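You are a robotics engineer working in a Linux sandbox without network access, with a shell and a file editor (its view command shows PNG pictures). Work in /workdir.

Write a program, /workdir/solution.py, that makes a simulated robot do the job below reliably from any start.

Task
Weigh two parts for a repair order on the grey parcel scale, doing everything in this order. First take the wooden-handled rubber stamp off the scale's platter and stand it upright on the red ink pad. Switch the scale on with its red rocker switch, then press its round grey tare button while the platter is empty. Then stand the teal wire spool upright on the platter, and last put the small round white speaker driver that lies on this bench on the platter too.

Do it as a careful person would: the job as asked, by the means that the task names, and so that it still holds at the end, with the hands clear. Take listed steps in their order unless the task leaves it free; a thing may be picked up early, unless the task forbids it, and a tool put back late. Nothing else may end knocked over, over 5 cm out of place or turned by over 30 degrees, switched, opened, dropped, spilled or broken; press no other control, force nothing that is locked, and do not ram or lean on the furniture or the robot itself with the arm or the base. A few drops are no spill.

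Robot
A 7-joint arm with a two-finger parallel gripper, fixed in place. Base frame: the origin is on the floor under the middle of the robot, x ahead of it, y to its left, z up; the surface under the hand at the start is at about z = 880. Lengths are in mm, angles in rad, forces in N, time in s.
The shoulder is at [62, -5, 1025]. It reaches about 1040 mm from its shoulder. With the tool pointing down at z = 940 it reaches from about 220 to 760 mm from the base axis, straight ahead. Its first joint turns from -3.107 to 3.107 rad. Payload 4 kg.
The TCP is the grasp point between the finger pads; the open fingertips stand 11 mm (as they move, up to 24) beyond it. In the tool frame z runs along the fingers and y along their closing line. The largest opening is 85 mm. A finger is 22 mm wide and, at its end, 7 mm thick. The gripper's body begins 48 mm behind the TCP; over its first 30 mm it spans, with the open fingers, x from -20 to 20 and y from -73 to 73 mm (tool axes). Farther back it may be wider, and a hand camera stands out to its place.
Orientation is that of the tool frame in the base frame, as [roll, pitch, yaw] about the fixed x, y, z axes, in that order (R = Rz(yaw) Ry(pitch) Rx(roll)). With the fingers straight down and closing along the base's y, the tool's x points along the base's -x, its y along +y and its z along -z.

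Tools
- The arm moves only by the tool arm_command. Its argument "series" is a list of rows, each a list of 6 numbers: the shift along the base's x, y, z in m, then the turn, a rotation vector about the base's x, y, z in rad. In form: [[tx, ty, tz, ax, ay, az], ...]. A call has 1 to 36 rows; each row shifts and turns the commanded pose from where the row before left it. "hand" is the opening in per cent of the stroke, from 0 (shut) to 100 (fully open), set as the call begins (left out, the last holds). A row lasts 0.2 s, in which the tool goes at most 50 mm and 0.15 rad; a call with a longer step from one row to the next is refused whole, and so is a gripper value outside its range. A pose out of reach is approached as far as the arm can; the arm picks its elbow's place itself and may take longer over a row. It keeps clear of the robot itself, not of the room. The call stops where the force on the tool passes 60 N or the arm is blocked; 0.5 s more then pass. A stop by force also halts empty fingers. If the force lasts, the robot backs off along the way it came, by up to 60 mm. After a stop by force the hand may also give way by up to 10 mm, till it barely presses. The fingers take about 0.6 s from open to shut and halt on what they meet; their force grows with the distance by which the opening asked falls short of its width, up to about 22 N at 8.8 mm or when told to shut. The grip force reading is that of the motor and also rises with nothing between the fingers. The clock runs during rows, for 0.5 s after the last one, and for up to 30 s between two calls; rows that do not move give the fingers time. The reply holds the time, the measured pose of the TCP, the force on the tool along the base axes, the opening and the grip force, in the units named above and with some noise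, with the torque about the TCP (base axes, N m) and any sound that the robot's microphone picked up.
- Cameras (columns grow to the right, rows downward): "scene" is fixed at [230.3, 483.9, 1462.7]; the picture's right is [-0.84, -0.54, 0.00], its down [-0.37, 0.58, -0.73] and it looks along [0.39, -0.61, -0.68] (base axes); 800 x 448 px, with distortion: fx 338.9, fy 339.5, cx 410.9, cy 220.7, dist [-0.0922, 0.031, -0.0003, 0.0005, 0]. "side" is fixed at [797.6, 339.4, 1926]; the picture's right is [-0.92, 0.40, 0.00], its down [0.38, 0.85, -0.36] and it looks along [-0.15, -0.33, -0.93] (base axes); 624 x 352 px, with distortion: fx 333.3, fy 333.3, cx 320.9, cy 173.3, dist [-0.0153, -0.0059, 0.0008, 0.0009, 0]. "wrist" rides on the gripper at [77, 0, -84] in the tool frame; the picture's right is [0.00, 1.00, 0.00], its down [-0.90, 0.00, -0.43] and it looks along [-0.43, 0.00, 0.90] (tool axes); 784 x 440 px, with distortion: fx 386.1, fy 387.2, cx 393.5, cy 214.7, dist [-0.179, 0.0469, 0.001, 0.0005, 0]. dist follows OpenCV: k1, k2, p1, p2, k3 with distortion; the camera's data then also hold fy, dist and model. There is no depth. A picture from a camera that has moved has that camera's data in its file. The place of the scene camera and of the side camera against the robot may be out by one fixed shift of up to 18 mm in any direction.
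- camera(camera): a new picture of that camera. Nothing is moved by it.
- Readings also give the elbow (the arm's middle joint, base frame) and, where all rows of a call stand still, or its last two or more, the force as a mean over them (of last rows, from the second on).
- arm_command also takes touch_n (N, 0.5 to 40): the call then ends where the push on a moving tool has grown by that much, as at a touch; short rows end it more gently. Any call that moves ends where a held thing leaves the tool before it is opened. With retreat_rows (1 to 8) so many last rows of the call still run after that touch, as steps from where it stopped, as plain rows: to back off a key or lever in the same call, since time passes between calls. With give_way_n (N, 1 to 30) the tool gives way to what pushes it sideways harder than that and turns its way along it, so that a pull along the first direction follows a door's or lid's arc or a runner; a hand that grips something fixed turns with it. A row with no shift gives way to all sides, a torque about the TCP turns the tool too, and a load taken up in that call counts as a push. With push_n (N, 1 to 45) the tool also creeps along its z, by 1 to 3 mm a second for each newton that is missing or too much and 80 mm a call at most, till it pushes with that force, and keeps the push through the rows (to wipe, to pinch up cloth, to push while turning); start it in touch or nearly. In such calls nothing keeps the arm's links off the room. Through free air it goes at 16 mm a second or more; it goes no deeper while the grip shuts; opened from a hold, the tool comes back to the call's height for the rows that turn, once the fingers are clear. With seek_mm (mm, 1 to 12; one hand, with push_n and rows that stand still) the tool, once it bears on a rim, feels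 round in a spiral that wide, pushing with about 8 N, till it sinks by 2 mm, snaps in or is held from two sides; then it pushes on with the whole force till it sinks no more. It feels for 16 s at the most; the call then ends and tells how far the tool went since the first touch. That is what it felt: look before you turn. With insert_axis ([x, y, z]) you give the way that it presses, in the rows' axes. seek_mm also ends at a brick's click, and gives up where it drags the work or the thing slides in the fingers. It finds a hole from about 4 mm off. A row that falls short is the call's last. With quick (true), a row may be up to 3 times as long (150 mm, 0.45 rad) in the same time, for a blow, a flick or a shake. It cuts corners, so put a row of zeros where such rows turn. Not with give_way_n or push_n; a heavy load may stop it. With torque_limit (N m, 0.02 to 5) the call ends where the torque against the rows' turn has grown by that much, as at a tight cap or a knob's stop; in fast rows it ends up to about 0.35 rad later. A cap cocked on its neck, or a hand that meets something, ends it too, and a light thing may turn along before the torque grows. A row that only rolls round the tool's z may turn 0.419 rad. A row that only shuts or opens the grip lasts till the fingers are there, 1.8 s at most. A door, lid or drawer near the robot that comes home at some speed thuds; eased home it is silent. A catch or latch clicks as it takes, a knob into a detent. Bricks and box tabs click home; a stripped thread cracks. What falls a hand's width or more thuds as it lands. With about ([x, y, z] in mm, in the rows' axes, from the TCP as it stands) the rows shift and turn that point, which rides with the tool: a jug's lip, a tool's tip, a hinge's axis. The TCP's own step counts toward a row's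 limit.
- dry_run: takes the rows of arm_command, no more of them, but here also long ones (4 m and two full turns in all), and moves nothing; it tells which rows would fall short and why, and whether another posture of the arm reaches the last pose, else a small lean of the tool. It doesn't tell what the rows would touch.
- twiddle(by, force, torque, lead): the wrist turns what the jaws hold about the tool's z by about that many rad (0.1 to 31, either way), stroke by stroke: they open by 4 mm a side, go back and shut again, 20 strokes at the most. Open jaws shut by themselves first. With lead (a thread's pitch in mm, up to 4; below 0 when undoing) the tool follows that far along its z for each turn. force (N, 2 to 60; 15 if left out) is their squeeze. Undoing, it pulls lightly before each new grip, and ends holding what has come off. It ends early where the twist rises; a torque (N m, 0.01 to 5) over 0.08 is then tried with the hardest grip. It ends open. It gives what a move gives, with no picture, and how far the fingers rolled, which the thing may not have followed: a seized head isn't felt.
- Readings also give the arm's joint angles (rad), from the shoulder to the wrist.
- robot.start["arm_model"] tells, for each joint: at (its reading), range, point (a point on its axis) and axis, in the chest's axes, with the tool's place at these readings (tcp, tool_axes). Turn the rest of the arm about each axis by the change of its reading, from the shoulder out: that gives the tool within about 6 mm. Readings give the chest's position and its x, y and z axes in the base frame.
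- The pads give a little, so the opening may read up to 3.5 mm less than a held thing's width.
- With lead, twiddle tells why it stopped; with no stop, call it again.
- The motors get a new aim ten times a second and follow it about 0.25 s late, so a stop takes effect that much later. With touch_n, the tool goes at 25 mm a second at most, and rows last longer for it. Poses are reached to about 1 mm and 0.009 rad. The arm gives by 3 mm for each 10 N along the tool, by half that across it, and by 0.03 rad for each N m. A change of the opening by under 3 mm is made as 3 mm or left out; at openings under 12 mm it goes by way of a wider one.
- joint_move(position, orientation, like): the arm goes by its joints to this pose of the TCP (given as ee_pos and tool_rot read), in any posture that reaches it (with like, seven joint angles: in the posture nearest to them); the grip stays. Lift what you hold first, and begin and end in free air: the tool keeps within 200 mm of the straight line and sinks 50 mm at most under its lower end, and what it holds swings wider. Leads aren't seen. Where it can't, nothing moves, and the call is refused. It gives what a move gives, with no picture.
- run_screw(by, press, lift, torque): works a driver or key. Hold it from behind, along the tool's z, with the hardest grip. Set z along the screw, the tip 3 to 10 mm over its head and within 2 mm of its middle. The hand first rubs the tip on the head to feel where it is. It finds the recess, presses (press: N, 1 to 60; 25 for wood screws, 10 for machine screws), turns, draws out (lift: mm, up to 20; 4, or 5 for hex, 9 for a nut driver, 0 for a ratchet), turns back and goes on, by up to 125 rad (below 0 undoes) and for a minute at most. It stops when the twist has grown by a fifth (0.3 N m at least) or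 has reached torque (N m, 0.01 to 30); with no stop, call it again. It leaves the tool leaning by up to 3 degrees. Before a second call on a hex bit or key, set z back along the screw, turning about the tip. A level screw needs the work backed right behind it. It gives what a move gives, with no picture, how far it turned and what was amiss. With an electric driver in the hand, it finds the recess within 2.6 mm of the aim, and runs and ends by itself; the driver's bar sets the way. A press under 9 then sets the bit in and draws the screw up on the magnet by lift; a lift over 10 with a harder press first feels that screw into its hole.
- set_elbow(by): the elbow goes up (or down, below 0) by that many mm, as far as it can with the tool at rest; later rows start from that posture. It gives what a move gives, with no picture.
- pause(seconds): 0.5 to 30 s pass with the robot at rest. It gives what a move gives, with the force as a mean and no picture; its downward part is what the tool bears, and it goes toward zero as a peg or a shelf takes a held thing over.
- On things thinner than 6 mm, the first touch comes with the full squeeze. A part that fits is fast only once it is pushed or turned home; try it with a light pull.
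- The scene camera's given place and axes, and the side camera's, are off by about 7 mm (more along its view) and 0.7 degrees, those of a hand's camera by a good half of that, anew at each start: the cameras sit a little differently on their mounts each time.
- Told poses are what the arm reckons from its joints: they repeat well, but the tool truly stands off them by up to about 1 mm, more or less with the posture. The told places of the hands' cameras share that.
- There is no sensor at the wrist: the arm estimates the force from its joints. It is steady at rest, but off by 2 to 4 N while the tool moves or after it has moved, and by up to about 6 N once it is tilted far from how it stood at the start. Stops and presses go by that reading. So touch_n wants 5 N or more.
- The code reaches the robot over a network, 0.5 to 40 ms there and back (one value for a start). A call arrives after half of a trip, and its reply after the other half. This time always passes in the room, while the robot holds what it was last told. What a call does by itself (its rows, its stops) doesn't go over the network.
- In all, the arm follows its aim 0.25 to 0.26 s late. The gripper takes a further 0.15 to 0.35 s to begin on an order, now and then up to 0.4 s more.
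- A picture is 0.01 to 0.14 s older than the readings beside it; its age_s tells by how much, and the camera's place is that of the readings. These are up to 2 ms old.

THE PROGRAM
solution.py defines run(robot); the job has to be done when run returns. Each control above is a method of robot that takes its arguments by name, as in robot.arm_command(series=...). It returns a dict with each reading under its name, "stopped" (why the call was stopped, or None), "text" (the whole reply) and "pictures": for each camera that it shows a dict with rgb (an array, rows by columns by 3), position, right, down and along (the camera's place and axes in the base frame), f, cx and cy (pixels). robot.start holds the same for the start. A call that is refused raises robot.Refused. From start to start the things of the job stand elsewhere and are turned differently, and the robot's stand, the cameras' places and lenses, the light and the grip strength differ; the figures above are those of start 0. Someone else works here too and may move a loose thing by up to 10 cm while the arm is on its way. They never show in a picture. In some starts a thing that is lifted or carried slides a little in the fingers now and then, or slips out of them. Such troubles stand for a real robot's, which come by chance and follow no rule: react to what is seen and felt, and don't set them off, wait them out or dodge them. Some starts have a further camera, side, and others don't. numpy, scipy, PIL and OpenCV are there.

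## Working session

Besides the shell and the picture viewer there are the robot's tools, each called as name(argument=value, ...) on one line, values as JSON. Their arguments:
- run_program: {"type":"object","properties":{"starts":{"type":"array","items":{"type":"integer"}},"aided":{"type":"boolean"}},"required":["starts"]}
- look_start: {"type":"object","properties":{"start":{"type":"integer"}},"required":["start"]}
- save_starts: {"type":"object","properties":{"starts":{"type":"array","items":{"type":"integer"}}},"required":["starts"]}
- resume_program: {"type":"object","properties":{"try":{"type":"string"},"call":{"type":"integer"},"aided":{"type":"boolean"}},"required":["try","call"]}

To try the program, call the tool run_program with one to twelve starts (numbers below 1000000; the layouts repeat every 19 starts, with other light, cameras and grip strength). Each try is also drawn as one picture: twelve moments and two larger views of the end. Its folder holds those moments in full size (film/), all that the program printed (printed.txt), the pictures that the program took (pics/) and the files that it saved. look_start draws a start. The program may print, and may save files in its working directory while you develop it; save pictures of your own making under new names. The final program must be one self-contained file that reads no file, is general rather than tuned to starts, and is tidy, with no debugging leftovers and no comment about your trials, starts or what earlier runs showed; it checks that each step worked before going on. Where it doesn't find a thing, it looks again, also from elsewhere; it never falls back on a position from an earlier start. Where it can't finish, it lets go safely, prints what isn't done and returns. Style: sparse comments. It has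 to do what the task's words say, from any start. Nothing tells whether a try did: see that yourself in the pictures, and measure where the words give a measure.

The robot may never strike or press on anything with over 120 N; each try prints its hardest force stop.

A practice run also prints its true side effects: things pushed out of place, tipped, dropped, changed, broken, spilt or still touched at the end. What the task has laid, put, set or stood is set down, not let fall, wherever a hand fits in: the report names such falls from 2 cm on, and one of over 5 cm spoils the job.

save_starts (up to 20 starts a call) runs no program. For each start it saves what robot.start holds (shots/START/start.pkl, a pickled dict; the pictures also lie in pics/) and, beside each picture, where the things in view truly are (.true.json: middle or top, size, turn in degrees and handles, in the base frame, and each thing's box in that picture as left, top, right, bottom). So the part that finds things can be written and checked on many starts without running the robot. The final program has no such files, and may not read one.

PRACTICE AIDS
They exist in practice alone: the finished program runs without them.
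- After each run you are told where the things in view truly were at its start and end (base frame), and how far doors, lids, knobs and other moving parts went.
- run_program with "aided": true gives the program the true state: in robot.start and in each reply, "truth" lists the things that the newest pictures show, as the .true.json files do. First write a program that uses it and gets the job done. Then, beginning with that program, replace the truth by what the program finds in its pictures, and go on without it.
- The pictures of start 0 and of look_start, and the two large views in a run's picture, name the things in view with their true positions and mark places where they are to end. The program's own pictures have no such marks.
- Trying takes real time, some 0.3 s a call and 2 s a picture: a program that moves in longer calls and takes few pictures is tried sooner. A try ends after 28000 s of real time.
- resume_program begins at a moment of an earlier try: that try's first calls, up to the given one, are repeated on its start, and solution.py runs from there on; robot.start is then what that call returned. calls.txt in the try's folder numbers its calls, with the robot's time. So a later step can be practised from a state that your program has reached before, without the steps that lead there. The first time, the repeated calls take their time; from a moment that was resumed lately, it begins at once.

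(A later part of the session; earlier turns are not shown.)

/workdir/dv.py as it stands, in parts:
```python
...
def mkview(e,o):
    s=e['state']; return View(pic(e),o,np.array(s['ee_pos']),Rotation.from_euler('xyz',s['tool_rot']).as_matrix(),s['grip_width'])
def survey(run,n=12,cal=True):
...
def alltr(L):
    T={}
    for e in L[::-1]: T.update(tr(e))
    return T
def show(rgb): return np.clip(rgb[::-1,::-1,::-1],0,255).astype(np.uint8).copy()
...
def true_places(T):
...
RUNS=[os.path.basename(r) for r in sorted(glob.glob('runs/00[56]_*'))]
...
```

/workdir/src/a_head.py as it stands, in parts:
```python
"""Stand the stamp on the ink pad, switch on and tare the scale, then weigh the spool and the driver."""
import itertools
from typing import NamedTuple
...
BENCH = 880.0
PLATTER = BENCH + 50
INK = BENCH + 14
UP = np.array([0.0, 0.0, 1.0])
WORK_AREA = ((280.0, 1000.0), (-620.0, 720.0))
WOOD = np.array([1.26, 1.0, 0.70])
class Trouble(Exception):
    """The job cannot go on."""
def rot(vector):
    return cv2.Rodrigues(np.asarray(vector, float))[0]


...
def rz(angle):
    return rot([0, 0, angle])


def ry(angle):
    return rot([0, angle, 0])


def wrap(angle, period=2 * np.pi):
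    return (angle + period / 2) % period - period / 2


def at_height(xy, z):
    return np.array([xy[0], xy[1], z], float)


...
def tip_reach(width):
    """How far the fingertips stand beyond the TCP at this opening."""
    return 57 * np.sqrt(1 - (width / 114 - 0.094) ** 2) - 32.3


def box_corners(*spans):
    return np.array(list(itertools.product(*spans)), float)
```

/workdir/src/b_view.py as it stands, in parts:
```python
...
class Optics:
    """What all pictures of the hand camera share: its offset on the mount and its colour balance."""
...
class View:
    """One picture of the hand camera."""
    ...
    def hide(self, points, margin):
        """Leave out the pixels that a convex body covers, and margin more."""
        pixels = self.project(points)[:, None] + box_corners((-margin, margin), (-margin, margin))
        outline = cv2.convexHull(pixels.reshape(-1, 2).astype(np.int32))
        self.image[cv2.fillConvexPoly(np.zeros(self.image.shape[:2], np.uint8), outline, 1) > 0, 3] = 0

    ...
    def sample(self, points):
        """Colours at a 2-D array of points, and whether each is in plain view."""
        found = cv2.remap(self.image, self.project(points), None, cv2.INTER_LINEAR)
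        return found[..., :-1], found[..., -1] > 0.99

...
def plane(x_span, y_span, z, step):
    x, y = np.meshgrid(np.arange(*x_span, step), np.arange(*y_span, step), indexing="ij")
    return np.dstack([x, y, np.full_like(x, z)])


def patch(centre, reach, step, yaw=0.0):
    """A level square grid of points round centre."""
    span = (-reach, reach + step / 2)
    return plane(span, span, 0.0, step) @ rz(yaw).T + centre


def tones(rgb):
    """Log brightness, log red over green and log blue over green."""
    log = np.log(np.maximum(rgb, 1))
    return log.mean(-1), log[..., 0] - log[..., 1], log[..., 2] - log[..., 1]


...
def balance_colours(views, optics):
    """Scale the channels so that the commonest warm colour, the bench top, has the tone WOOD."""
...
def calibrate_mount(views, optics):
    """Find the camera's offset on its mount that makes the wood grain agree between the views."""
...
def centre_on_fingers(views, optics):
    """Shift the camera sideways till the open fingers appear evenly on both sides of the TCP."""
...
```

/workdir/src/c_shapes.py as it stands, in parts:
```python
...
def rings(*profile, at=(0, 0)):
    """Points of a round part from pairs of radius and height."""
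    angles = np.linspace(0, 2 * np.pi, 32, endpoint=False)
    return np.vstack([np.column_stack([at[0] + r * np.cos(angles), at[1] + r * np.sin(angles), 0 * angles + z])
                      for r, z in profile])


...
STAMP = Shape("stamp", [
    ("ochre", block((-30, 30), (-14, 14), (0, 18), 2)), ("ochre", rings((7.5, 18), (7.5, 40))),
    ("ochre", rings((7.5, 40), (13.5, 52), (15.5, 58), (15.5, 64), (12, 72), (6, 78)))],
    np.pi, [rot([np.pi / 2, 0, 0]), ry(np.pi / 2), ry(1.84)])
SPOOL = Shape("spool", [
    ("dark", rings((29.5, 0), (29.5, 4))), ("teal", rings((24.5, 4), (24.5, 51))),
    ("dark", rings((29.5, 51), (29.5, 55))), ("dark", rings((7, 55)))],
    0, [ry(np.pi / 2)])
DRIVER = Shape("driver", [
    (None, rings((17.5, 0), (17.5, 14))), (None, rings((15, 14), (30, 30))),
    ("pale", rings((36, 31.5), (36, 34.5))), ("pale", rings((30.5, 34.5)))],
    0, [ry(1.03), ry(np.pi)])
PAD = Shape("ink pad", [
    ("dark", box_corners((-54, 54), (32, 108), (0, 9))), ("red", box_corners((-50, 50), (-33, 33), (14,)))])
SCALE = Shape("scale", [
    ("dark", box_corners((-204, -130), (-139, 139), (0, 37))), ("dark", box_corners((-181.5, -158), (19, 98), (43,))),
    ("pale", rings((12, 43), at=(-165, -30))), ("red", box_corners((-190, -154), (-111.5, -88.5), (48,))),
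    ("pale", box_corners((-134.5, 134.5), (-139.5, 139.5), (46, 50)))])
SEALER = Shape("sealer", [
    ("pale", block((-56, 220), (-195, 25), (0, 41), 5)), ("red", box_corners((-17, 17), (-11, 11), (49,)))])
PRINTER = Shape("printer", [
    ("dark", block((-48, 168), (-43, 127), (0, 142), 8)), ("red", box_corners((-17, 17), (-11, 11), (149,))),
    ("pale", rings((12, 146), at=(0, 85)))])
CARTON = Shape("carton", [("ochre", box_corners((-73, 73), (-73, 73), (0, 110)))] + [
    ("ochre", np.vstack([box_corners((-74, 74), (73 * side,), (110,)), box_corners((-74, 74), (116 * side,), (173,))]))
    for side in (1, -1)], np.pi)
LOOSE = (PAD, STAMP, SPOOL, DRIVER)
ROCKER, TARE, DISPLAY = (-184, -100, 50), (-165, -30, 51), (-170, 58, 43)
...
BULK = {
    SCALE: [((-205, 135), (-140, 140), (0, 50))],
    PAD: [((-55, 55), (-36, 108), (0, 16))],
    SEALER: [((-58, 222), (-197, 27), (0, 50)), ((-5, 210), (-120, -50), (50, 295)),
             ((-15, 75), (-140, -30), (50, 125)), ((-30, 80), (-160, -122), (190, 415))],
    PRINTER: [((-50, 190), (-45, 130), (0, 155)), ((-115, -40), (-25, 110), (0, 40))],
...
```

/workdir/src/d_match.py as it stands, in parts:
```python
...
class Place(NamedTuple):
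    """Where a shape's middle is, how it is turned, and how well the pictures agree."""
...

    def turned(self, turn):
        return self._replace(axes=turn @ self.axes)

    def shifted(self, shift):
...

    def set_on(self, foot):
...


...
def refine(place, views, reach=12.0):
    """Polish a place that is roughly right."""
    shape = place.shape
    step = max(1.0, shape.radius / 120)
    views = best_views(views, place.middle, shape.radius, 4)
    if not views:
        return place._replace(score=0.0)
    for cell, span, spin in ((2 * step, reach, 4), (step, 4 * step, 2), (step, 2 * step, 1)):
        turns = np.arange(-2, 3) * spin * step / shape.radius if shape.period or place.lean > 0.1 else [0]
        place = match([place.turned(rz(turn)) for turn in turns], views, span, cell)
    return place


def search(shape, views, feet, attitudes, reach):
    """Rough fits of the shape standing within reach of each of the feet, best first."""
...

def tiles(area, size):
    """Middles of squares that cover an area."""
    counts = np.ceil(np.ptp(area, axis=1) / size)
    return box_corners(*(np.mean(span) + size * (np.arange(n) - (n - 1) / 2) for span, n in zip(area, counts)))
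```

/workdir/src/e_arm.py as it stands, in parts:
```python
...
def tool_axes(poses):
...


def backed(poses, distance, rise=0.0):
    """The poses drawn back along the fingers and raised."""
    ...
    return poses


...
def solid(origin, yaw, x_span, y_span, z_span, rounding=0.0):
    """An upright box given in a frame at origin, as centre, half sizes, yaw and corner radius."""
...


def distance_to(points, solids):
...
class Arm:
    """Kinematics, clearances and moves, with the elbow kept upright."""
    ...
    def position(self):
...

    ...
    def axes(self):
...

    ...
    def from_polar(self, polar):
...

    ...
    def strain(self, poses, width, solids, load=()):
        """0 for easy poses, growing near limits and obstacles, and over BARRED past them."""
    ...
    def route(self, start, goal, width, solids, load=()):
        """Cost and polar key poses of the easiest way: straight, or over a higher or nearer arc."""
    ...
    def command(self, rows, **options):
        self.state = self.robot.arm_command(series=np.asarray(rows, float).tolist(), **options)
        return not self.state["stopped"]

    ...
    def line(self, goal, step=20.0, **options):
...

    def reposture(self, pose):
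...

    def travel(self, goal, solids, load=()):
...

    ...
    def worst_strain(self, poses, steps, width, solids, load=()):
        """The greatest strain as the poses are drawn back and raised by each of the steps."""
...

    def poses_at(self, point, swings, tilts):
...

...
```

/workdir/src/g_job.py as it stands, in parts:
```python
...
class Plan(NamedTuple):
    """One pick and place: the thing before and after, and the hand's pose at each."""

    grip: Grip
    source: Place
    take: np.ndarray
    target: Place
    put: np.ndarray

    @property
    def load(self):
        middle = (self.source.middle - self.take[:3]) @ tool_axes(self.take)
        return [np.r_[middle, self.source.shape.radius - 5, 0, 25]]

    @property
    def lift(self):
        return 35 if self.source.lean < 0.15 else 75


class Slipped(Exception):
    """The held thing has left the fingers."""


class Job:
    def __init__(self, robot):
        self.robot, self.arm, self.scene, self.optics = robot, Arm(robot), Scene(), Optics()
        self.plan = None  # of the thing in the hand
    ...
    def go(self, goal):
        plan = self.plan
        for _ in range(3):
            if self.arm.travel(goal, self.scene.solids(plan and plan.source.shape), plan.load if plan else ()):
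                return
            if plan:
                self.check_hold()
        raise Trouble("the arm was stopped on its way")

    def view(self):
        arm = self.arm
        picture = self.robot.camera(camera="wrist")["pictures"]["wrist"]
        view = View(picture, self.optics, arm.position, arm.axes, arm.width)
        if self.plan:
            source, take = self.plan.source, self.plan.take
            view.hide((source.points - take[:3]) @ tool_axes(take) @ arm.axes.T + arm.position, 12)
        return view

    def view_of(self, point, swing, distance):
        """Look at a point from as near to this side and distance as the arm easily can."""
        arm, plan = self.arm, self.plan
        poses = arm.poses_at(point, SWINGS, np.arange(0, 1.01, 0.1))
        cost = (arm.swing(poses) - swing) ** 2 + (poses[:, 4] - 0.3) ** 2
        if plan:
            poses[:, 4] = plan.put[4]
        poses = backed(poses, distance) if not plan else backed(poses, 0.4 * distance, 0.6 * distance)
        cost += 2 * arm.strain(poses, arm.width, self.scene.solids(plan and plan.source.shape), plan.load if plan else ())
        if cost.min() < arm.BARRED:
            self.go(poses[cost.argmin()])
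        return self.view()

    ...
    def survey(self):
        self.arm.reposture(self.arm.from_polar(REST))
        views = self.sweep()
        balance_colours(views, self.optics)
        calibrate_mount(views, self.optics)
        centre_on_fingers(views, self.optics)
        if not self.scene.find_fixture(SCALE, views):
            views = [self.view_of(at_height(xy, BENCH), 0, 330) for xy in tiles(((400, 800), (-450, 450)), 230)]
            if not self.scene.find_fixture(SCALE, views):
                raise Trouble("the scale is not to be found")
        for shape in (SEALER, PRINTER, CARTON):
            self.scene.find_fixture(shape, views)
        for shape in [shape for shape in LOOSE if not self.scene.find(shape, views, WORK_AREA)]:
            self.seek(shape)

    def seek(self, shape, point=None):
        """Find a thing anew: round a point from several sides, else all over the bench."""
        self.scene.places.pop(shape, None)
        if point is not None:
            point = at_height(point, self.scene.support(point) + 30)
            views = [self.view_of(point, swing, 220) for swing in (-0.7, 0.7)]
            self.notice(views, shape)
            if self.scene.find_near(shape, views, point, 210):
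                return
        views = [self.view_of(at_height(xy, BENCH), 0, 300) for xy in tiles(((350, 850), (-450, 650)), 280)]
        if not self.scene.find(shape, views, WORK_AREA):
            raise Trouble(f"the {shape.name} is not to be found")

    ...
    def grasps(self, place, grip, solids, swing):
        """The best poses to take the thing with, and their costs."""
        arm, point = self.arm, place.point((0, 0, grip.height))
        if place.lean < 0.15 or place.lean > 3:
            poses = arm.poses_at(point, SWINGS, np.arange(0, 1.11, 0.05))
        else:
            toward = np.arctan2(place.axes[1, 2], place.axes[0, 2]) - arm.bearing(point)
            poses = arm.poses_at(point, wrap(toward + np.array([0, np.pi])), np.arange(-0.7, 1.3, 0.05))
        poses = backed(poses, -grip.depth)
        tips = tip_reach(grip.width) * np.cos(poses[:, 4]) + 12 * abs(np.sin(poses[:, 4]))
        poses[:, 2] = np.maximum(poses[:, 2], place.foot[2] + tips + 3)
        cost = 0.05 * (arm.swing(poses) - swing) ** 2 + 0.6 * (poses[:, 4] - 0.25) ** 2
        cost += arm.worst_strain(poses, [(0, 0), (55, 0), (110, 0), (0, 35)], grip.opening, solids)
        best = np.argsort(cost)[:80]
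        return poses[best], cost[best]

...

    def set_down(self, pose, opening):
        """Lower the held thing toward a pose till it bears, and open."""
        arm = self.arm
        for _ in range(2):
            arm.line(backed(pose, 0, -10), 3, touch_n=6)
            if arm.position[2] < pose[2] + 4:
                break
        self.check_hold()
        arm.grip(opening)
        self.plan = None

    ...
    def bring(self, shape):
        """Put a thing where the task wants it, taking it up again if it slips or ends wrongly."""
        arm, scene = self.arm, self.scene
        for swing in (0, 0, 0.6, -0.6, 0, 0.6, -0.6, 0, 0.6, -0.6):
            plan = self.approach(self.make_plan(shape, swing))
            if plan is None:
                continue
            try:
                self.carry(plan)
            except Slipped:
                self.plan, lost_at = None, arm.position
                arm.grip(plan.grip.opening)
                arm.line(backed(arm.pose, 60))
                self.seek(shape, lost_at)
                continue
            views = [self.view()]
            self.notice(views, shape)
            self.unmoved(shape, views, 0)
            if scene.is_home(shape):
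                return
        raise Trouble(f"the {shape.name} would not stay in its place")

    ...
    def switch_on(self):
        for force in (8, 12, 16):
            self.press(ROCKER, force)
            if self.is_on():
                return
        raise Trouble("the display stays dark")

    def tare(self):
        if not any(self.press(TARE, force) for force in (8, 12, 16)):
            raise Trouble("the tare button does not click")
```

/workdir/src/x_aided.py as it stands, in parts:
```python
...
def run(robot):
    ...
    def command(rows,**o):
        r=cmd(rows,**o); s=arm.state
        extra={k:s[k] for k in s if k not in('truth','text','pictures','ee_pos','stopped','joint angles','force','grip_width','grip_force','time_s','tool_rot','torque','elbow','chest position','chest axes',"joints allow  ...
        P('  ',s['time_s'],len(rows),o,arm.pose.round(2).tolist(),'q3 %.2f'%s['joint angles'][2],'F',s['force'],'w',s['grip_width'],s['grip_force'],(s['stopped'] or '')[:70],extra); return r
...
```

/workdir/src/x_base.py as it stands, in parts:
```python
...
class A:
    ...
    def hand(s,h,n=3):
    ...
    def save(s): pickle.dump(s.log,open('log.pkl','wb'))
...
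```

```bash
cd /workdir && python3 - <<'E'
s=open('src/c_shapes.py').read()
s=s.replace('''    ("dark", rings((29.5, 0), (29.5, 4))), ("teal", rings((24.5, 4), (24.5, 51))),
''','''    ("dark", rings((7, 0))), ("dark", rings((29.5, 0), (29.5, 4))), ("teal", rings((24.5, 4), (24.5, 51))),
''').replace("ry(np.pi)])","ry(3.13)])")
open('src/c_shapes.py','w').write(s)
s=open('src/d_match.py').read()
s=s.replace('''    def turned(self''','''    @property
    def toward(self):
        """The bearing that its top leans to."""
        return np.arctan2(self.axes[1, 2], self.axes[0, 2])

    @property
    def upright(self):
        return self.lean < 0.15

    def local(self, points):
        return (points - self.middle) @ self.axes + self.shape.middle

    def apart(self, other):
        """How far the one's surface strays from the other's."""
        return np.linalg.norm(self.points[:, None] - other.points, axis=2).min(1).max()

    def turned(self''').replace("shape.period or place.lean > 0.1","shape.period or not place.upright")
s=s.replace('''def tiles(''','''def best_of(places, least):
    return max((place for place in places if place.score >= least), key=lambda place: place.score, default=None)


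def around(point, reach):
    return point[:2, None] + [-reach, reach]


def tiles(''').replace("np.ceil(np.ptp(area, axis=1) / size)","np.ceil(np.ptp(area, axis=1) / size - 0.01)")
open('src/d_match.py','w').write(s)
s=open('src/a_head.py').read()
s=s.replace("WORK_AREA = ((280.0, 1000.0), (-620.0, 720.0))","WORK_AREA = ((280, 980), (-680, 720))")
open('src/a_head.py','w').write(s)
E
cat > src/f_scene.py <<'E'
# ---------------------------------------------------------------- what stands where

FOUND, CERTAIN = 0.33, 0.5


class Scene(dict):
    """The place of each shape on the bench, as last seen."""

    def note(self, place):
        if place:
            self[place.shape] = place
        return place is not None

    def support(self, point):
        """Height of what a thing at this point would rest on."""
        x, y, _ = self[SCALE].local(point)
        if -205 < x < 135 and abs(y) < 140:
            return PLATTER if x > -135 else PLATTER - 10
        if PAD in self:
            x, y, _ = self[PAD].local(point)
            if abs(x) < 55 and -36 < y < 108:
                return INK if y < 36 else INK - 8
        return BENCH

    def solids(self, but=None):
        solids = []
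        for shape, place in self.items():
            if shape in BULK:
                solids += [solid(place.point((0, 0, 0)), place.yaw, *spans) for spans in BULK[shape]]
            elif shape is not but:
                points = place.points - place.middle
                radius = np.hypot(points[:, 0], points[:, 1]).max()
                span = (-radius, radius)
                solids.append(solid(place.middle, 0, span, span, (points[:, 2].min(), points[:, 2].max()), radius))
        return solids

    def find_fixture(self, shape, views, area=((450, 1050), (-700, 700))):
        """Fixtures stand on the bench, turned toward the robot."""
        feet = [at_height(xy, BENCH) for xy in tiles(area, 200)]
        found = search(shape, views, feet, [rz(yaw) for yaw in np.linspace(-0.5, 0.5, 11)], 100)
        if shape is not SCALE:
            found = [place for place in found if self.support(place.middle) == BENCH]
        return best_of([refine(place, views) for place in found[:3]], FOUND)

    def find(self, shape, views, area=WORK_AREA, least=FOUND):
        """Look for a loose thing, standing or, failing that, tipped over."""
        def level(point):
            return BENCH if shape is PAD else self.support(point)

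        feet = [at_height(xy, z) for xy in tiles(area, 140)
                for z in {level(point) for point in patch(at_height(xy, 0), 70, 35).reshape(-1, 3)}]
        yaws = np.arange(24) * np.pi / 12
        standing = [rz(yaw) for yaw in yaws if yaw == 0 or yaw < shape.period - 0.1]
        tipped = [rz(yaw) @ axes for axes in shape.tipped for yaw in yaws if yaw == 0 or axes[2, 2] > -0.9]
        found = []
        for attitudes in (standing, tipped):
            if attitudes and not best_of(found, CERTAIN):
                rough = [place for place in search(shape, views, feet, attitudes, 70)
                         if abs(level(place.middle) - place.foot[2]) < 15]
                found += [refine(place.set_on(at_height(place.middle, level(place.middle))), views)
                          for place in rough[:4]]
        return best_of(found, least)

    def is_home(self, shape):
        """Whether the thing stands upright, wholly on the ink or the platter."""
        base, room = (PAD, (49, 31)) if shape is STAMP else (SCALE, (130, 135))
        return self[shape].upright and (abs(self[base].local(self[shape].points)[:, :2]) < room).all()

    def display_lit(self, view):
        rgb, seen = view.sample(self[SCALE].point(plane((-12, 12), (-40, 40), 0, 1.0) + DISPLAY))
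        _, red, blue = tones(rgb)
        return (seen & (red < -0.3) & (blue < -0.2) & (rgb[..., 1] > 70)).sum() > 40


E
cat > src/g_plan.py <<'E'
# ---------------------------------------------------------------- planning a pick and place

class Grip(NamedTuple):
    height: float  # of the gripped ring over the thing's foot
    width: float
    opening: float
    depth: float  # how far the TCP goes past the ring


GRIPS = {STAMP: Grip(61, 31, 62, 0), SPOOL: Grip(53, 59, 85, 8), DRIVER: Grip(33, 72, 85, 5)}
MAGNET_GRIP = Grip(7, 35, 60, -4)
SWINGS = np.arange(-2, 2.01, 0.125)
DETOUR = 30.0


class Plan(NamedTuple):
    """One pick and place: the thing before and after, and the hand's pose at each."""

    grip: Grip
    source: Place
    take: np.ndarray
    target: Place
    put: np.ndarray

    @property
    def load(self):
        middle = (self.source.middle - self.take[:3]) @ tool_axes(self.take)
        return [np.r_[middle, self.source.shape.radius - 5, 0, 25]]

    @property
    def lifted(self):
        return backed(self.take, 0, 35 if self.source.upright else 70)

    @property
    def arrival(self):
        return backed(self.put, 60, 30)


class Planner:
    def __init__(self, arm, scene):
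        self.arm, self.scene = arm, scene

    def awkwardness(self, poses, swing=0.0):
        return 0.05 * (self.arm.swing(poses) - swing) ** 2 + 0.6 * (poses[:, 4] - 0.25) ** 2

    def takes(self, place, grip, swing):
        """The best poses to take the thing with, and their costs."""
        arm, point = self.arm, place.point((0, 0, grip.height))
        if place.upright:
            poses = arm.poses_at(point, SWINGS, np.arange(0, 1.11, 0.05))
        else:
            swings = wrap(place.toward - arm.bearing(point) + np.array([0, np.pi]))
            poses = arm.poses_at(point, swings, np.arange(-0.7, 1.3, 0.05))
        poses = backed(poses, -grip.depth)
        tips = tip_reach(grip.width) * np.cos(poses[:, 4]) + 12 * abs(np.sin(poses[:, 4]))
        poses[:, 2] = np.maximum(poses[:, 2], place.foot[2] + tips + 3)
        cost = self.awkwardness(poses, swing) + arm.worst_strain(
            poses, [(0, 0), (55, 0), (110, 0), (0, 35)], grip.opening, self.scene.solids(place.shape))
        best = [i for i in np.argsort(cost)[:100] if cost[i] < arm.BARRED]
        return poses[best], cost[best]

    def spots(self, place):
        """Where the thing may be set down: foot, yaw (None for any) and cost."""
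        scene, shape = self.scene, place.shape
        liked = (-50, 60) if shape is DRIVER else (-50, -55)
        spots = [(scene[SCALE].point((*xy, 50)), None, np.linalg.norm(xy - liked) / 150)
                 for xy in box_corners((-50, 50), (-55, 60))]
        if shape is STAMP:
            spots = [(foot, None, cost + DETOUR) for foot, _, cost in spots[:2]]
            spots.append((scene[PAD].point((0, 0, 14)), scene[PAD].yaw, 0))
        if place.foot[2] < BENCH + 2 and not place.upright:
            spots.append((place.foot, None, DETOUR))
        return spots

    def moves(self, place):
        """Ways to move the thing: the angle it is righted by, its turn about the vertical, its foot, the cost."""
        for foot, yaw, cost in self.spots(place):
            if place.lean > 2.2:
                rightings = [(1.5, DETOUR)]
            else:
                rightings = [(place.lean, 0)] + [(place.lean - 0.15, 2)] * (not place.upright)
            for righting, penalty in rightings:
                if yaw is None:
                    turns = [(turn, 0) for turn in np.arange(24) * np.pi / 12]
                else:
                    aligned = yaw - self.righted(place, righting).yaw
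                    turns = [(aligned + half + off, 3 * abs(off)) for half in (0, np.pi) for off in (0, -0.2, 0.2)]
                yield from ((righting, turn, foot, cost + penalty + skew) for turn, skew in turns)
            if yaw is None and 0.15 < place.lean < 2.2:
                # Laid down with its top toward the robot, it is easily stood up with the next grasp.
                for off in (0, -0.5, 0.5, -1, 1):
                    yield 0, self.arm.bearing(foot) + np.pi + off - place.toward, foot, 3 * DETOUR + abs(off)

    @staticmethod
    def righted(place, angle):
        return place.turned(rot(angle * np.array([np.sin(place.toward), -np.cos(place.toward), 0])))

    def options(self, source, grip, takes, take_cost):
        solids = self.scene.solids(source.shape)
        for righting, turn, foot, cost in self.moves(source) if len(takes) else ():
            target = self.righted(source, righting).turned(rz(turn)).set_on(foot)
            puts = takes + [0, 0, 0, turn, 0]
            puts[:, :3] = target.middle + (takes[:, :3] - source.middle) @ source.axes @ target.axes.T
            puts[:, 4] += righting * np.cos(takes[:, 3] - source.toward)
            usable = np.flatnonzero(self.arm.strain(puts, grip.opening, ()) < self.arm.BARRED)
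            if len(usable) and distance_to(target.points + 20 * UP, solids).min() > 12:
                cost = cost + (take_cost + self.awkwardness(puts))[usable] + self.arm.worst_strain(
                    puts[usable], [(0, 0), (55, 0), (110, 0), (0, 30), (60, 30)], grip.opening, solids)
                best = usable[cost.argmin()]
                yield cost.min(), Plan(grip, source, takes[best], target, puts[best])

    def choose(self, shape, options, start=None):
        arm, solids = self.arm, self.scene.solids(shape)
        for cost, plan in sorted(options, key=lambda option: option[0])[:60]:
            if cost < arm.BARRED and arm.route(plan.lifted if start is None else start, plan.arrival,
                                               plan.grip.width, solids, plan.load)[0] < arm.BARRED:
                return plan
        raise Trouble(f"the arm has no way to move the {shape.name}")

    def plan(self, shape, swing):
        place = self.scene[shape]
        sources, grip = [place], GRIPS[shape]
        if place.lean > 2.2:
            sources, grip = [place.turned(rz(turn)) for turn in np.arange(4) * np.pi / 4], MAGNET_GRIP
        elif shape is SPOOL and not place.upright:
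            sources.append(place._replace(axes=place.axes @ ry(np.pi)))
        return self.choose(shape, [option for source in sources
                                   for option in self.options(source, grip, *self.takes(source, grip, swing))])

    def replan(self, plan):
        """The best ending for a thing that is already in the hand."""
        return self.choose(plan.source.shape, self.options(plan.source, plan.grip, plan.take[None], 0), self.arm.pose)


E
rm src/g_job.py; cat > src/h_job.py <<'E'
# ---------------------------------------------------------------- the job

# Poses as bearing, radius, height, swing and tilt.
REST = (0.3, 440, 1260, 0, 0.7)
SURVEY = [(bearing, 540, 1310, 0, 0.95) for bearing in (0.8, 0.55, 0.3, 0.05, -0.2, -0.45)] + [
    (bearing, 480, 1220, swing, 0.5)
    for bearing, swing in zip((-0.45, -0.2, 0.05, 0.3, 0.55, 0.8), (0.7, -0.6, 0.7, -0.7, 0.6, -0.7))]


class Slipped(Trouble):
    """The held thing has left the fingers."""


class Job:
    def __init__(self, robot):
        self.robot, self.arm, self.scene, self.optics = robot, Arm(robot), Scene(), Optics()
        self.planner = Planner(self.arm, self.scene)
        self.carrying = None

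    @property
    def held(self):
        return self.carrying and self.carrying.source.shape

    @property
    def load(self):
        return self.carrying.load if self.carrying else ()

    def check_hold(self):
        self.arm.grip(0)
        if self.arm.width < 10:
            self.carrying = None
            raise Slipped("a part slipped from the fingers")

    def go(self, goal):
        for _ in range(3):
            if self.arm.travel(goal, self.scene.solids(self.held), self.load):
                return
            if self.carrying:
                self.check_hold()
        raise Trouble("the arm was stopped on its way")

    # ------------------------------------------------------------ looking

    def view(self):
        arm, plan = self.arm, self.carrying
        picture = self.robot.camera(camera="wrist")["pictures"]["wrist"]
        view = View(picture, self.optics, arm.position, arm.axes, arm.width)
        if plan:
            view.hide((plan.source.points - plan.take[:3]) @ tool_axes(plan.take) @ arm.axes.T + arm.position, 12)
        return view

    def view_of(self, point, swing, distance):
        """Look at a point from as near to this side and distance as the arm easily can."""
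        arm = self.arm
        if self.carrying:
            poses = backed(arm.poses_at(point, SWINGS, [self.carrying.put[4]]), 0.5 * distance, 0.5 * distance)
        else:
            poses = backed(arm.poses_at(point, SWINGS, np.arange(0, 1.01, 0.1)), distance)
        cost = (arm.swing(poses) - swing) ** 2 + (poses[:, 4] - 0.3) ** 2
        cost += 2 * arm.strain(poses, arm.width, self.scene.solids(self.held), self.load)
        if cost.min() < arm.BARRED:
            self.go(poses[cost.argmin()])
        return self.view()

    def view_all(self):
        spots = sorted(tiles(((350, 850), (-450, 650)), 280), key=self.arm.bearing)
        return [self.view_of(at_height(xy, BENCH), 0, 330) for xy in spots]

    def survey(self):
        arm, scene = self.arm, self.scene
        arm.reposture(arm.from_polar(REST))
        views = []
        for polar in SURVEY:
            self.go(arm.from_polar(polar))
            views.append(self.view())
        balance_colours(views, self.optics)
        calibrate_mount(views, self.optics)
        centre_on_fingers(views, self.optics)
        if not scene.note(scene.find_fixture(SCALE, views)):
            self.seek_scale()
        for shape in (SEALER, PRINTER, CARTON):
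            scene.note(scene.find_fixture(shape, views))
        for shape in [shape for shape in LOOSE if not scene.note(scene.find(shape, views))]:
            self.seek(shape)

    def seek_scale(self):
        if not self.scene.note(self.scene.find_fixture(SCALE, self.view_all())):
            raise Trouble("the scale is not to be found")

    def seek(self, shape, point=None):
        """Find a thing anew: round a point from two sides, else all over the bench."""
        scene = self.scene
        scene.pop(shape, None)
        if point is not None:
            point = at_height(point, scene.support(point) + 30)
            views = [self.view_of(point, swing, 220) for swing in (-0.7, 0.7)]
            self.notice(views, shape)
            if scene.note(scene.find(shape, views, around(point, 210))):
                return
        if not scene.note(scene.find(shape, self.view_all())):
            raise Trouble(f"the {shape.name} is not to be found")

    def notice(self, views, but):
        """Keep track of the other loose things that the views show."""
        scene = self.scene
        for shape in LOOSE:
            if shape in scene and shape not in (but, self.held):
                scene.note(scene.find(shape, views, around(scene[shape].middle, 140), CERTAIN))

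    def look_again(self, shape, views):
        """Find a thing near its last known place, or seek it; tell whether the views sufficed."""
        last = self.scene[shape].middle
        if self.scene.note(self.scene.find(shape, views, around(last, 140))):
            return True
        self.seek(shape, last)
        return False

    # ------------------------------------------------------------ picking and placing

    def approach(self, plan):
        """Bring the open fingers round the thing; give the corrected plan, or None if it is not there."""
        arm, scene, shape = self.arm, self.scene, plan.source.shape
        planned = scene[shape]
        if abs(arm.width - plan.grip.opening) > 4:
            arm.grip(plan.grip.opening)
        self.go(backed(plan.take, 110))
        views = [self.view()]
        self.notice(views, shape)
        if not self.look_again(shape, views) or scene[shape].apart(planned) > 7:
            return None
        arm.line(backed(plan.take, 55))
        if scene.note(scene.find(shape, [self.view()], around(planned.middle, 70))) and scene[shape].apart(planned) < 9:
            shift = scene[shape].middle - planned.middle
            plan = plan._replace(source=plan.source.shifted(shift), take=plan.take + [*shift, 0, 0])
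            arm.line(backed(plan.take, 48))
            arm.line(plan.take, 5, touch_n=8)
            if np.linalg.norm(arm.position - plan.take[:3]) < 4:
                return plan
        arm.line(backed(arm.pose, 60))
        return None

    def set_down(self, pose):
        """Lower the held thing toward a pose till it bears, open, and draw back."""
        arm = self.arm
        for _ in range(2):
            arm.line(backed(pose, 0, -10), 3, touch_n=6)
            if arm.position[2] < pose[2] + 4:
                break
        self.check_hold()
        arm.grip(self.carrying.grip.opening)
        self.carrying = None
        arm.line(backed(arm.pose, 110))

    def carry(self, plan):
        arm, shape = self.arm, plan.source.shape
        self.carrying = plan
        self.check_hold()
        if not arm.line(plan.lifted, 10):
            self.check_hold()
        for _ in range(4):
            self.go(plan.arrival)
            views = [self.view()]
            self.notice(views, PAD)
            if shape is STAMP and plan.target.foot[2] < INK + 2:
                self.look_again(PAD, views)
            plan = self.carrying = self.planner.replan(plan)
            if np.linalg.norm(plan.arrival[:3] - arm.position) < 10 and abs(wrap(plan.put[3] - arm.pose[3])) < 0.3:
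                break
        else:
            self.go(plan.arrival)
        if not arm.line(backed(plan.put, 0, 30), 15):
            self.check_hold()
        self.set_down(plan.put)
        self.scene[shape] = plan.target

    def bring(self, shape):
        """Put a thing where the task wants it, taking it up again if it slips or ends wrongly."""
        arm = self.arm
        for swing in (0, 0.6, -0.6) * 4:
            plan = self.approach(self.planner.plan(shape, swing))
            if plan is None:
                continue
            try:
                self.carry(plan)
            except Slipped:
                lost_at = arm.position
                arm.grip(plan.grip.opening)
                arm.line(backed(arm.pose, 60))
                self.seek(shape, lost_at)
                continue
            views = [self.view()]
            self.notice(views, shape)
            self.look_again(shape, views)
            if self.scene.is_home(shape):
                return
        raise Trouble(f"the {shape.name} could not be put in its place")

    # ------------------------------------------------------------ the scale's controls

    def hover_over(self, control):
        """Bring the shut fingertips over a control; give the pose in which they would touch it."""
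        arm, scene = self.arm, self.scene
        if arm.width > 3:
            arm.grip(0)
        for _ in range(3):
            point = scene[SCALE].point(control)
            poses = backed(arm.poses_at(point, SWINGS, np.arange(0, 0.41, 0.1)), tip_reach(0))
            cost = 0.3 * wrap(poses[:, 3] - scene[SCALE].yaw) ** 2 + 2 * poses[:, 4] ** 2
            cost += arm.worst_strain(poses, [(15,), (60,), (100,)], 0, scene.solids())
            if cost.min() > arm.BARRED:
                break
            pose = poses[cost.argmin()]
            self.go(backed(pose, 90))
            if not scene.note(scene.find_fixture(SCALE, [self.view()], around(scene[SCALE].middle, 100))):
                self.seek_scale()
                continue
            shift = scene[SCALE].point(control) - point
            if np.linalg.norm(shift) < 8:
                return pose + [*shift, 0, 0]
        raise Trouble("the scale's controls cannot be reached")

    def press(self, control, force):
        """Tell whether the control clicked."""
        arm, pose = self.arm, self.hover_over(control)
        arm.line(backed(pose, 12))
        arm.line(backed(pose, -10), 2, touch_n=force)
        clicked = "click" in str(arm.state.get("heard"))
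        arm.line(backed(pose, 90))
        return clicked

    def is_on(self):
        point = self.scene[SCALE].point(DISPLAY)
        return any(self.scene.display_lit(self.view_of(point, swing, 150)) for swing in (0, 0.6))

    def switch_on(self):
        for force in (8, 12, 16):
            self.press(ROCKER, force)
            if self.is_on():
                return
        raise Trouble("the display stays dark")

    def tare(self):
        if not any(self.press(TARE, force) for force in (8, 12, 16)):
            raise Trouble("the tare button does not click")

    # ------------------------------------------------------------ ending

    def check_all(self):
        """Look at every part once more and put right what has been disturbed."""
        scene = self.scene
        for _ in range(3):
            for shape in (DRIVER, SPOOL, STAMP):
                views = [self.view_of(scene[shape].middle, 0, 170)]
                self.notice(views, shape)
                self.look_again(shape, views)
            astray = [shape for shape in (STAMP, SPOOL, DRIVER) if not scene.is_home(shape)]
            if not astray:
                break
            for shape in astray:
                self.bring(shape)
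        if not self.is_on():
            raise Trouble("the scale has gone dark")

    def withdraw(self):
        """Put back whatever is still held and move clear."""
        if self.carrying:
            with contextlib.suppress(Trouble, self.robot.Refused):
                self.go(self.carrying.lifted)
                self.set_down(self.carrying.take)
        with contextlib.suppress(Trouble, self.robot.Refused):
            if self.carrying:
                self.set_down(np.r_[at_height(self.arm.position, BENCH + 30), self.arm.pose[3:]])
            self.go(self.arm.from_polar(REST))


def run(robot):
    job = Job(robot)
    steps = {"survey the bench": job.survey,
             "stand the stamp on the ink pad": lambda: job.bring(STAMP),
             "switch the scale on": job.switch_on,
             "tare the scale": job.tare,
             "stand the spool on the platter": lambda: job.bring(SPOOL),
             "put the driver on the platter": lambda: job.bring(DRIVER),
             "check the result": job.check_all}
    try:
        for name, step in list(steps.items()):
            step()
            del steps[name]
    except (Trouble, robot.Refused) as trouble:
        print(f"Stopped because {trouble}. Not done: {'; '.join(steps)}.")
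    job.withdraw()
E
sed -i 's/^import itertools/import contextlib\nimport itertools/' src/a_head.py
cat > src/x_log.py <<'E'


import pickle, time, traceback
_run = run
_out = open('out.txt', 'w'); _log = []; _job = [None]
def P(*a): print(*a, file=_out, flush=True)
def fmt(x):
    if isinstance(x, Place): return '%s@%s lean %.2f to %.2f yaw %.2f s %.2f' % (x.shape.name, x.middle.round(1).tolist(), x.lean, x.toward, x.yaw, x.score)
    if isinstance(x, Plan): return 'PLAN %s take %s -> %s put %s' % (fmt(x.source), x.take.round(2).tolist(), fmt(x.target), x.put.round(2).tolist())
    if isinstance(x, Shape): return x.name
    if isinstance(x, np.ndarray): return str(x.round(2).tolist())
    if isinstance(x, list): return '[%d]' % len(x)
    return str(x)
def trace(cls, name, before=False):
    f = getattr(cls, name)
    def g(self, *a):
        if before: P('>', name, *map(fmt, a))
        t = time.process_time(); r = f(self, *a)
        if not before: P('<', name, *[fmt(x) for x in a if not isinstance(x, (Plan, np.ndarray, tuple))], '=', fmt(r), '(%.1fs)' % (time.process_time() - t))
        return r
    setattr(cls, name, g)
for c, n in ((Scene, 'find'), (Scene, 'find_fixture'), (Scene, 'is_home'), (Planner, 'plan'), (Planner, 'replan'), (Job, 'press'), (Job, 'is_on')): trace(c, n)
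for n in ('bring', 'seek', 'seek_scale', 'check_all', 'withdraw', 'set_down'): trace(Job, n, True)
class Proxy:
    def __init__(s, r): s.r = r; s.start = r.start; s.Refused = r.Refused; s.last = r.start
    def __getattr__(s, n):
        def call(**k):
            r = getattr(s.r, n)(**k)
            if n == 'camera':
                _log.append(dict(r, tag='', state={k: v for k, v in s.last.items() if k not in ('truth', 'pictures')})); P('  PIC', len(_log) - 1)
            else:
                s.last = r; rows = k.pop('series', [])
                P('  ', r['time_s'], n[:3], len(rows), k if n == 'arm_command' else '', r['ee_pos'], 'q', np.round(r['joint angles'], 1).tolist(), 'w', r['grip_width'], (r['stopped'] or '')[:60], r.get('heard', ''))
            return r
        return call
_init = Job.__init__
def init(self, r): _init(self, r); _job[0] = self
Job.__init__ = init
def run(robot):
    try: _run(Proxy(robot))
    except Exception as e: P(traceback.format_exc()); print('EXC', repr(e))
    finally:
        pickle.dump(_log, open('log.pkl', 'wb')); np.save('cal.npy', _job[0].optics.offset)
E
cat > t_plan.py <<'E'
from dv import *
class R: pass
r=R(); r.start=pickle.load(open('shots/0/start.pkl','rb')); arm=Arm(r)
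def scene_of(run):
    sc=Scene()
    for s,p,Rm in true_places(alltr(load(run)[:12])).values(): sc[s]=Place(s,p+Rm@s.middle,Rm)
    return sc
if __name__=='__main__':
  for run in RUNS:
    sc=scene_of(run); pl=Planner(arm,sc); out=[]
    for s in (STAMP,SPOOL,DRIVER):
        t=time.time(); p=pl.plan(s,0); sc[s]=p.target; out.append('%s %s %s z%.0f %.1fs'%(s.name,np.array([arm.swing(p.take),p.take[4]]),np.array([arm.swing(p.put),p.put[4]]),p.target.foot[2],time.time()-t))
    print(run[4:],*out)
E
python3 t_plan.py
```

```text
start10 stamp [0.25 0.25] [-0.28  0.25] z894 0.6s spool [0.   0.25] [-0.06  0.25] z930 0.9s driver [0.12 0.55] [-0.4   0.55] z930 0.7s
start13 stamp [0.25 0.35] [-0.17  0.35] z894 0.5s spool [-0.37  0.45] [-0.27  0.45] z930 0.7s driver [0.   0.35] [-0.    0.35] z930 0.6s
start17 stamp [-0.38  0.4 ] [-0.38  0.4 ] z894 0.5s spool [-0.12  0.4 ] [-0.28  0.4 ] z930 0.7s driver [0.   0.25] [-0.12  0.25] z930 0.5s
start2 stamp [0.38 0.55] [0.52 0.55] z894 0.5s spool [0.   0.25] [-0.07  0.25] z930 0.6s driver [0.37 0.65] [-0.53  0.65] z930 0.4s
start20 stamp [0.38 0.35] [-1.04  0.35] z894 0.6s spool [0.5  0.25] [-0.02  0.25] z930 0.9s driver [-0.12  0.25] [-0.39  0.25] z930 0.7s
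start22 stamp [0.75 0.25] [-0.65  0.25] z894 0.7s spool [0.   0.25] [0.03 0.25] z930 1.0s driver [0.   0.25] [-0.15  0.25] z930 0.8s
start24 stamp [-0.25  0.45] [0.22 0.45] z894 0.5s spool [0.12 0.3 ] [-0.07  0.3 ] z930 0.8s driver [0.   0.25] [-0.11  0.25] z930 0.7s
start28 stamp [0.  0.2] [-0.02  0.2 ] z894 0.6s spool [0.   0.25] [0.01 0.25] z930 1.0s driver [-0.12  0.25] [-0.26  0.25] z930 0.8s
start31 stamp [-0.25  0.25] [0.14 0.25] z894 0.6s spool [-0.5   0.45] [-0.39  0.45] z930 0.8s driver [-0.12  0.25] [-0.03  0.25] z930 0.6s
start33 stamp [0.25 0.25] [-0.29  0.25] z894 0.7s spool [0.   0.25] [-0.1   0.25] z930 1.0s driver [-0.12  0.35] [-0.17  0.35] z930 0.8s
start34 stamp [0.   0.35] [0.21 0.35] z894 0.6s spool [0.   0.25] [0.03 0.25] z930 0.9s driver [0.  0.3] [-0.31  0.3 ] z930 0.7s
start35 stamp [-0.38  0.25] [0.32 0.25] z894 0.6s spool [0.37 0.25] [-0.1   0.25] z930 1.0s driver [-0.12  0.25] [-0.27  0.25] z930 0.7s
```

```bash
cd /workdir && cat src/[a-w]_*.py src/x_log.py > solution.py && python3 -m py_compile solution.py && wc -l solution.py
```

```text
1219 solution.py
```

run_program(starts=[38,42])

```text
start 38: the program ran to its end; ended at 182 s after 98 calls; force stops 0; side effects: none; picture: runs/007_start38/film.png
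truly, at the start (base frame, mm): rubber stamp middle [678.0, -221.0, 969.0], turned 18.0 degrees; ink pad top [682.0, 66.0, 894.0], turned 58.0 degrees; parcel scale power switch middle [586.0, -270.0, 926.0], turned to -7.0 degrees (shut -7.0, open 7.0); parcel scale tare button middle [593.0, -200.0, 928.0], slid to -0.0 (shut 0.0, open 4.0); teal wire spool middle [436.0, 161.0, 907.0], turned -53.0 degrees; parcel scale platter top [758.0, -170.0, 930.0], turned -90.0 degrees; small 4 ohm driver middle [639.0, 431.0, 897.0], turned -91.0 degrees; open gift carton left flap middle [620.0, -454.0, 1022.0], turned to 125.0 degrees (shut 0.0, open 150.0)
truly, at the end (base frame, mm): rubber stamp middle [683.0, 66.0, 933.0], turned 58.0 degrees; ink pad top [682.0, 66.0, 894.0], turned 58.0 degrees; parcel scale power switch middle [586.0, -270.0, 926.0], turned to 7.0 degrees (shut -7.0, open 7.0); parcel scale tare button middle [593.0, -200.0, 928.0], slid to -0.0 (shut 0.0, open 4.0); teal wire spool middle [710.0, -225.0, 957.0], turned -98.0 degrees; parcel scale platter top [758.0, -170.0, 930.0], turned -90.0 degrees; small 4 ohm driver middle [709.0, -109.0, 947.0], turned -150.0 degrees; blister sealer lever middle [821.0, 174.0, 1196.0], turned to -0.0 degrees (shut 0.0, open 75.0); ink pad middle [651.0, 85.0, 888.0], turned 58.0 degrees; blister sealer ram middle [830.0, 230.0, 1028.0], slid to -0.0 (shut 0.0, open 52.0)
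truly, parts that move: parcel scale power switch turns from -7 (shut) to 7 (open) degrees: -7 at the start, -7 to 7 on the way, 7 at the end; parcel scale tare button slides from 0 (shut) to 4 (open) mm: -0 at the start, -0 to 4 on the way, -0 at the end; open gift carton left flap turns from 0 (shut) to 150 (open) degrees: 125 at the start, 125 to 125 on the way, 125 at the end; blister sealer lever turns from 0 (shut) to 75 (open) degrees: -0 at the start, -0 to -0 on the way, -0 at the end; blister sealer ram slides from 0 (shut) to 52 (open) mm: -0 at the start, -0 to -0 on the way, -0 at the end; blister sealer power switch turns from -7 (shut) to 7 (open) degrees: -7 at the start, -7 to -7 on the way, -7 at the end; open gift carton right flap turns from 0 (shut) to 150 (open) degrees: 125 at the start, 125 to 125 on the way, 125 at the end; cards drawer slides from 0 (shut) to 384 (open) mm: 0 at the start, 0 to 0 on the way, 0 at the end

start 42: the program ran to its end; ended at 178 s after 98 calls; force stops 0; side effects: none; picture: runs/007_start42/film.png
truly, at the start (base frame, mm): rubber stamp middle [753.0, -62.0, 969.0], turned 23.0 degrees; ink pad top [497.0, 261.0, 894.0], turned 102.0 degrees; parcel scale power switch middle [513.0, -90.0, 926.0], turned to -7.0 degrees (shut -7.0, open 7.0); parcel scale tare button middle [520.0, -20.0, 928.0], slid to -0.0 (shut 0.0, open 4.0); teal wire spool middle [624.0, 471.0, 907.0], turned -150.0 degrees; parcel scale platter top [685.0, 10.0, 930.0], turned -90.0 degrees; small 4 ohm driver middle [665.0, 337.0, 897.0], turned -145.0 degrees; ink pad middle [462.0, 253.0, 888.0], turned 102.0 degrees; spike blister pack middle [500.0, 570.0, 888.0], turned -96.0 degrees
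truly, at the end (base frame, mm): rubber stamp middle [499.0, 263.0, 933.0], turned 103.0 degrees; ink pad top [497.0, 261.0, 894.0], turned 102.0 degrees; parcel scale power switch middle [513.0, -90.0, 926.0], turned to 7.0 degrees (shut -7.0, open 7.0); parcel scale tare button middle [520.0, -20.0, 928.0], slid to -0.0 (shut 0.0, open 4.0); teal wire spool middle [636.0, -45.0, 957.0], turned 164.0 degrees; parcel scale platter top [685.0, 10.0, 930.0], turned -90.0 degrees; small 4 ohm driver middle [635.0, 70.0, 947.0], turned 171.0 degrees; blister sealer lever middle [821.0, 274.0, 1196.0], turned to -0.0 degrees (shut 0.0, open 75.0); ink pad middle [462.0, 253.0, 888.0], turned 102.0 degrees; parcel scale middle [650.0, 10.0, 905.0], turned -90.0 degrees
truly, parts that move: parcel scale power switch turns from -7 (shut) to 7 (open) degrees: -7 at the start, -7 to 7 on the way, 7 at the end; parcel scale tare button slides from 0 (shut) to 4 (open) mm: -0 at the start, -0 to 3.3 on the way, -0 at the end; blister sealer lever turns from 0 (shut) to 75 (open) degrees: -0 at the start, -0 to -0 on the way, -0 at the end; blister sealer ram slides from 0 (shut) to 52 (open) mm: -0 at the start, -0 to -0 on the way, -0 at the end; open gift carton left flap turns from 0 (shut) to 150 (open) degrees: 125 at the start, 125 to 125 on the way, 125 at the end; open gift carton right flap turns from 0 (shut) to 150 (open) degrees: 125 at the start, 125 to 125 on the way, 125 at the end; blister sealer power switch turns from -7 (shut) to 7 (open) degrees: -7 at the start, -7 to -7 on the way, -7 at the end; tag printer power switch turns from -7 (shut) to 7 (open) degrees: -7 at the start, -7 to -7 on the way, -7 at the end
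```

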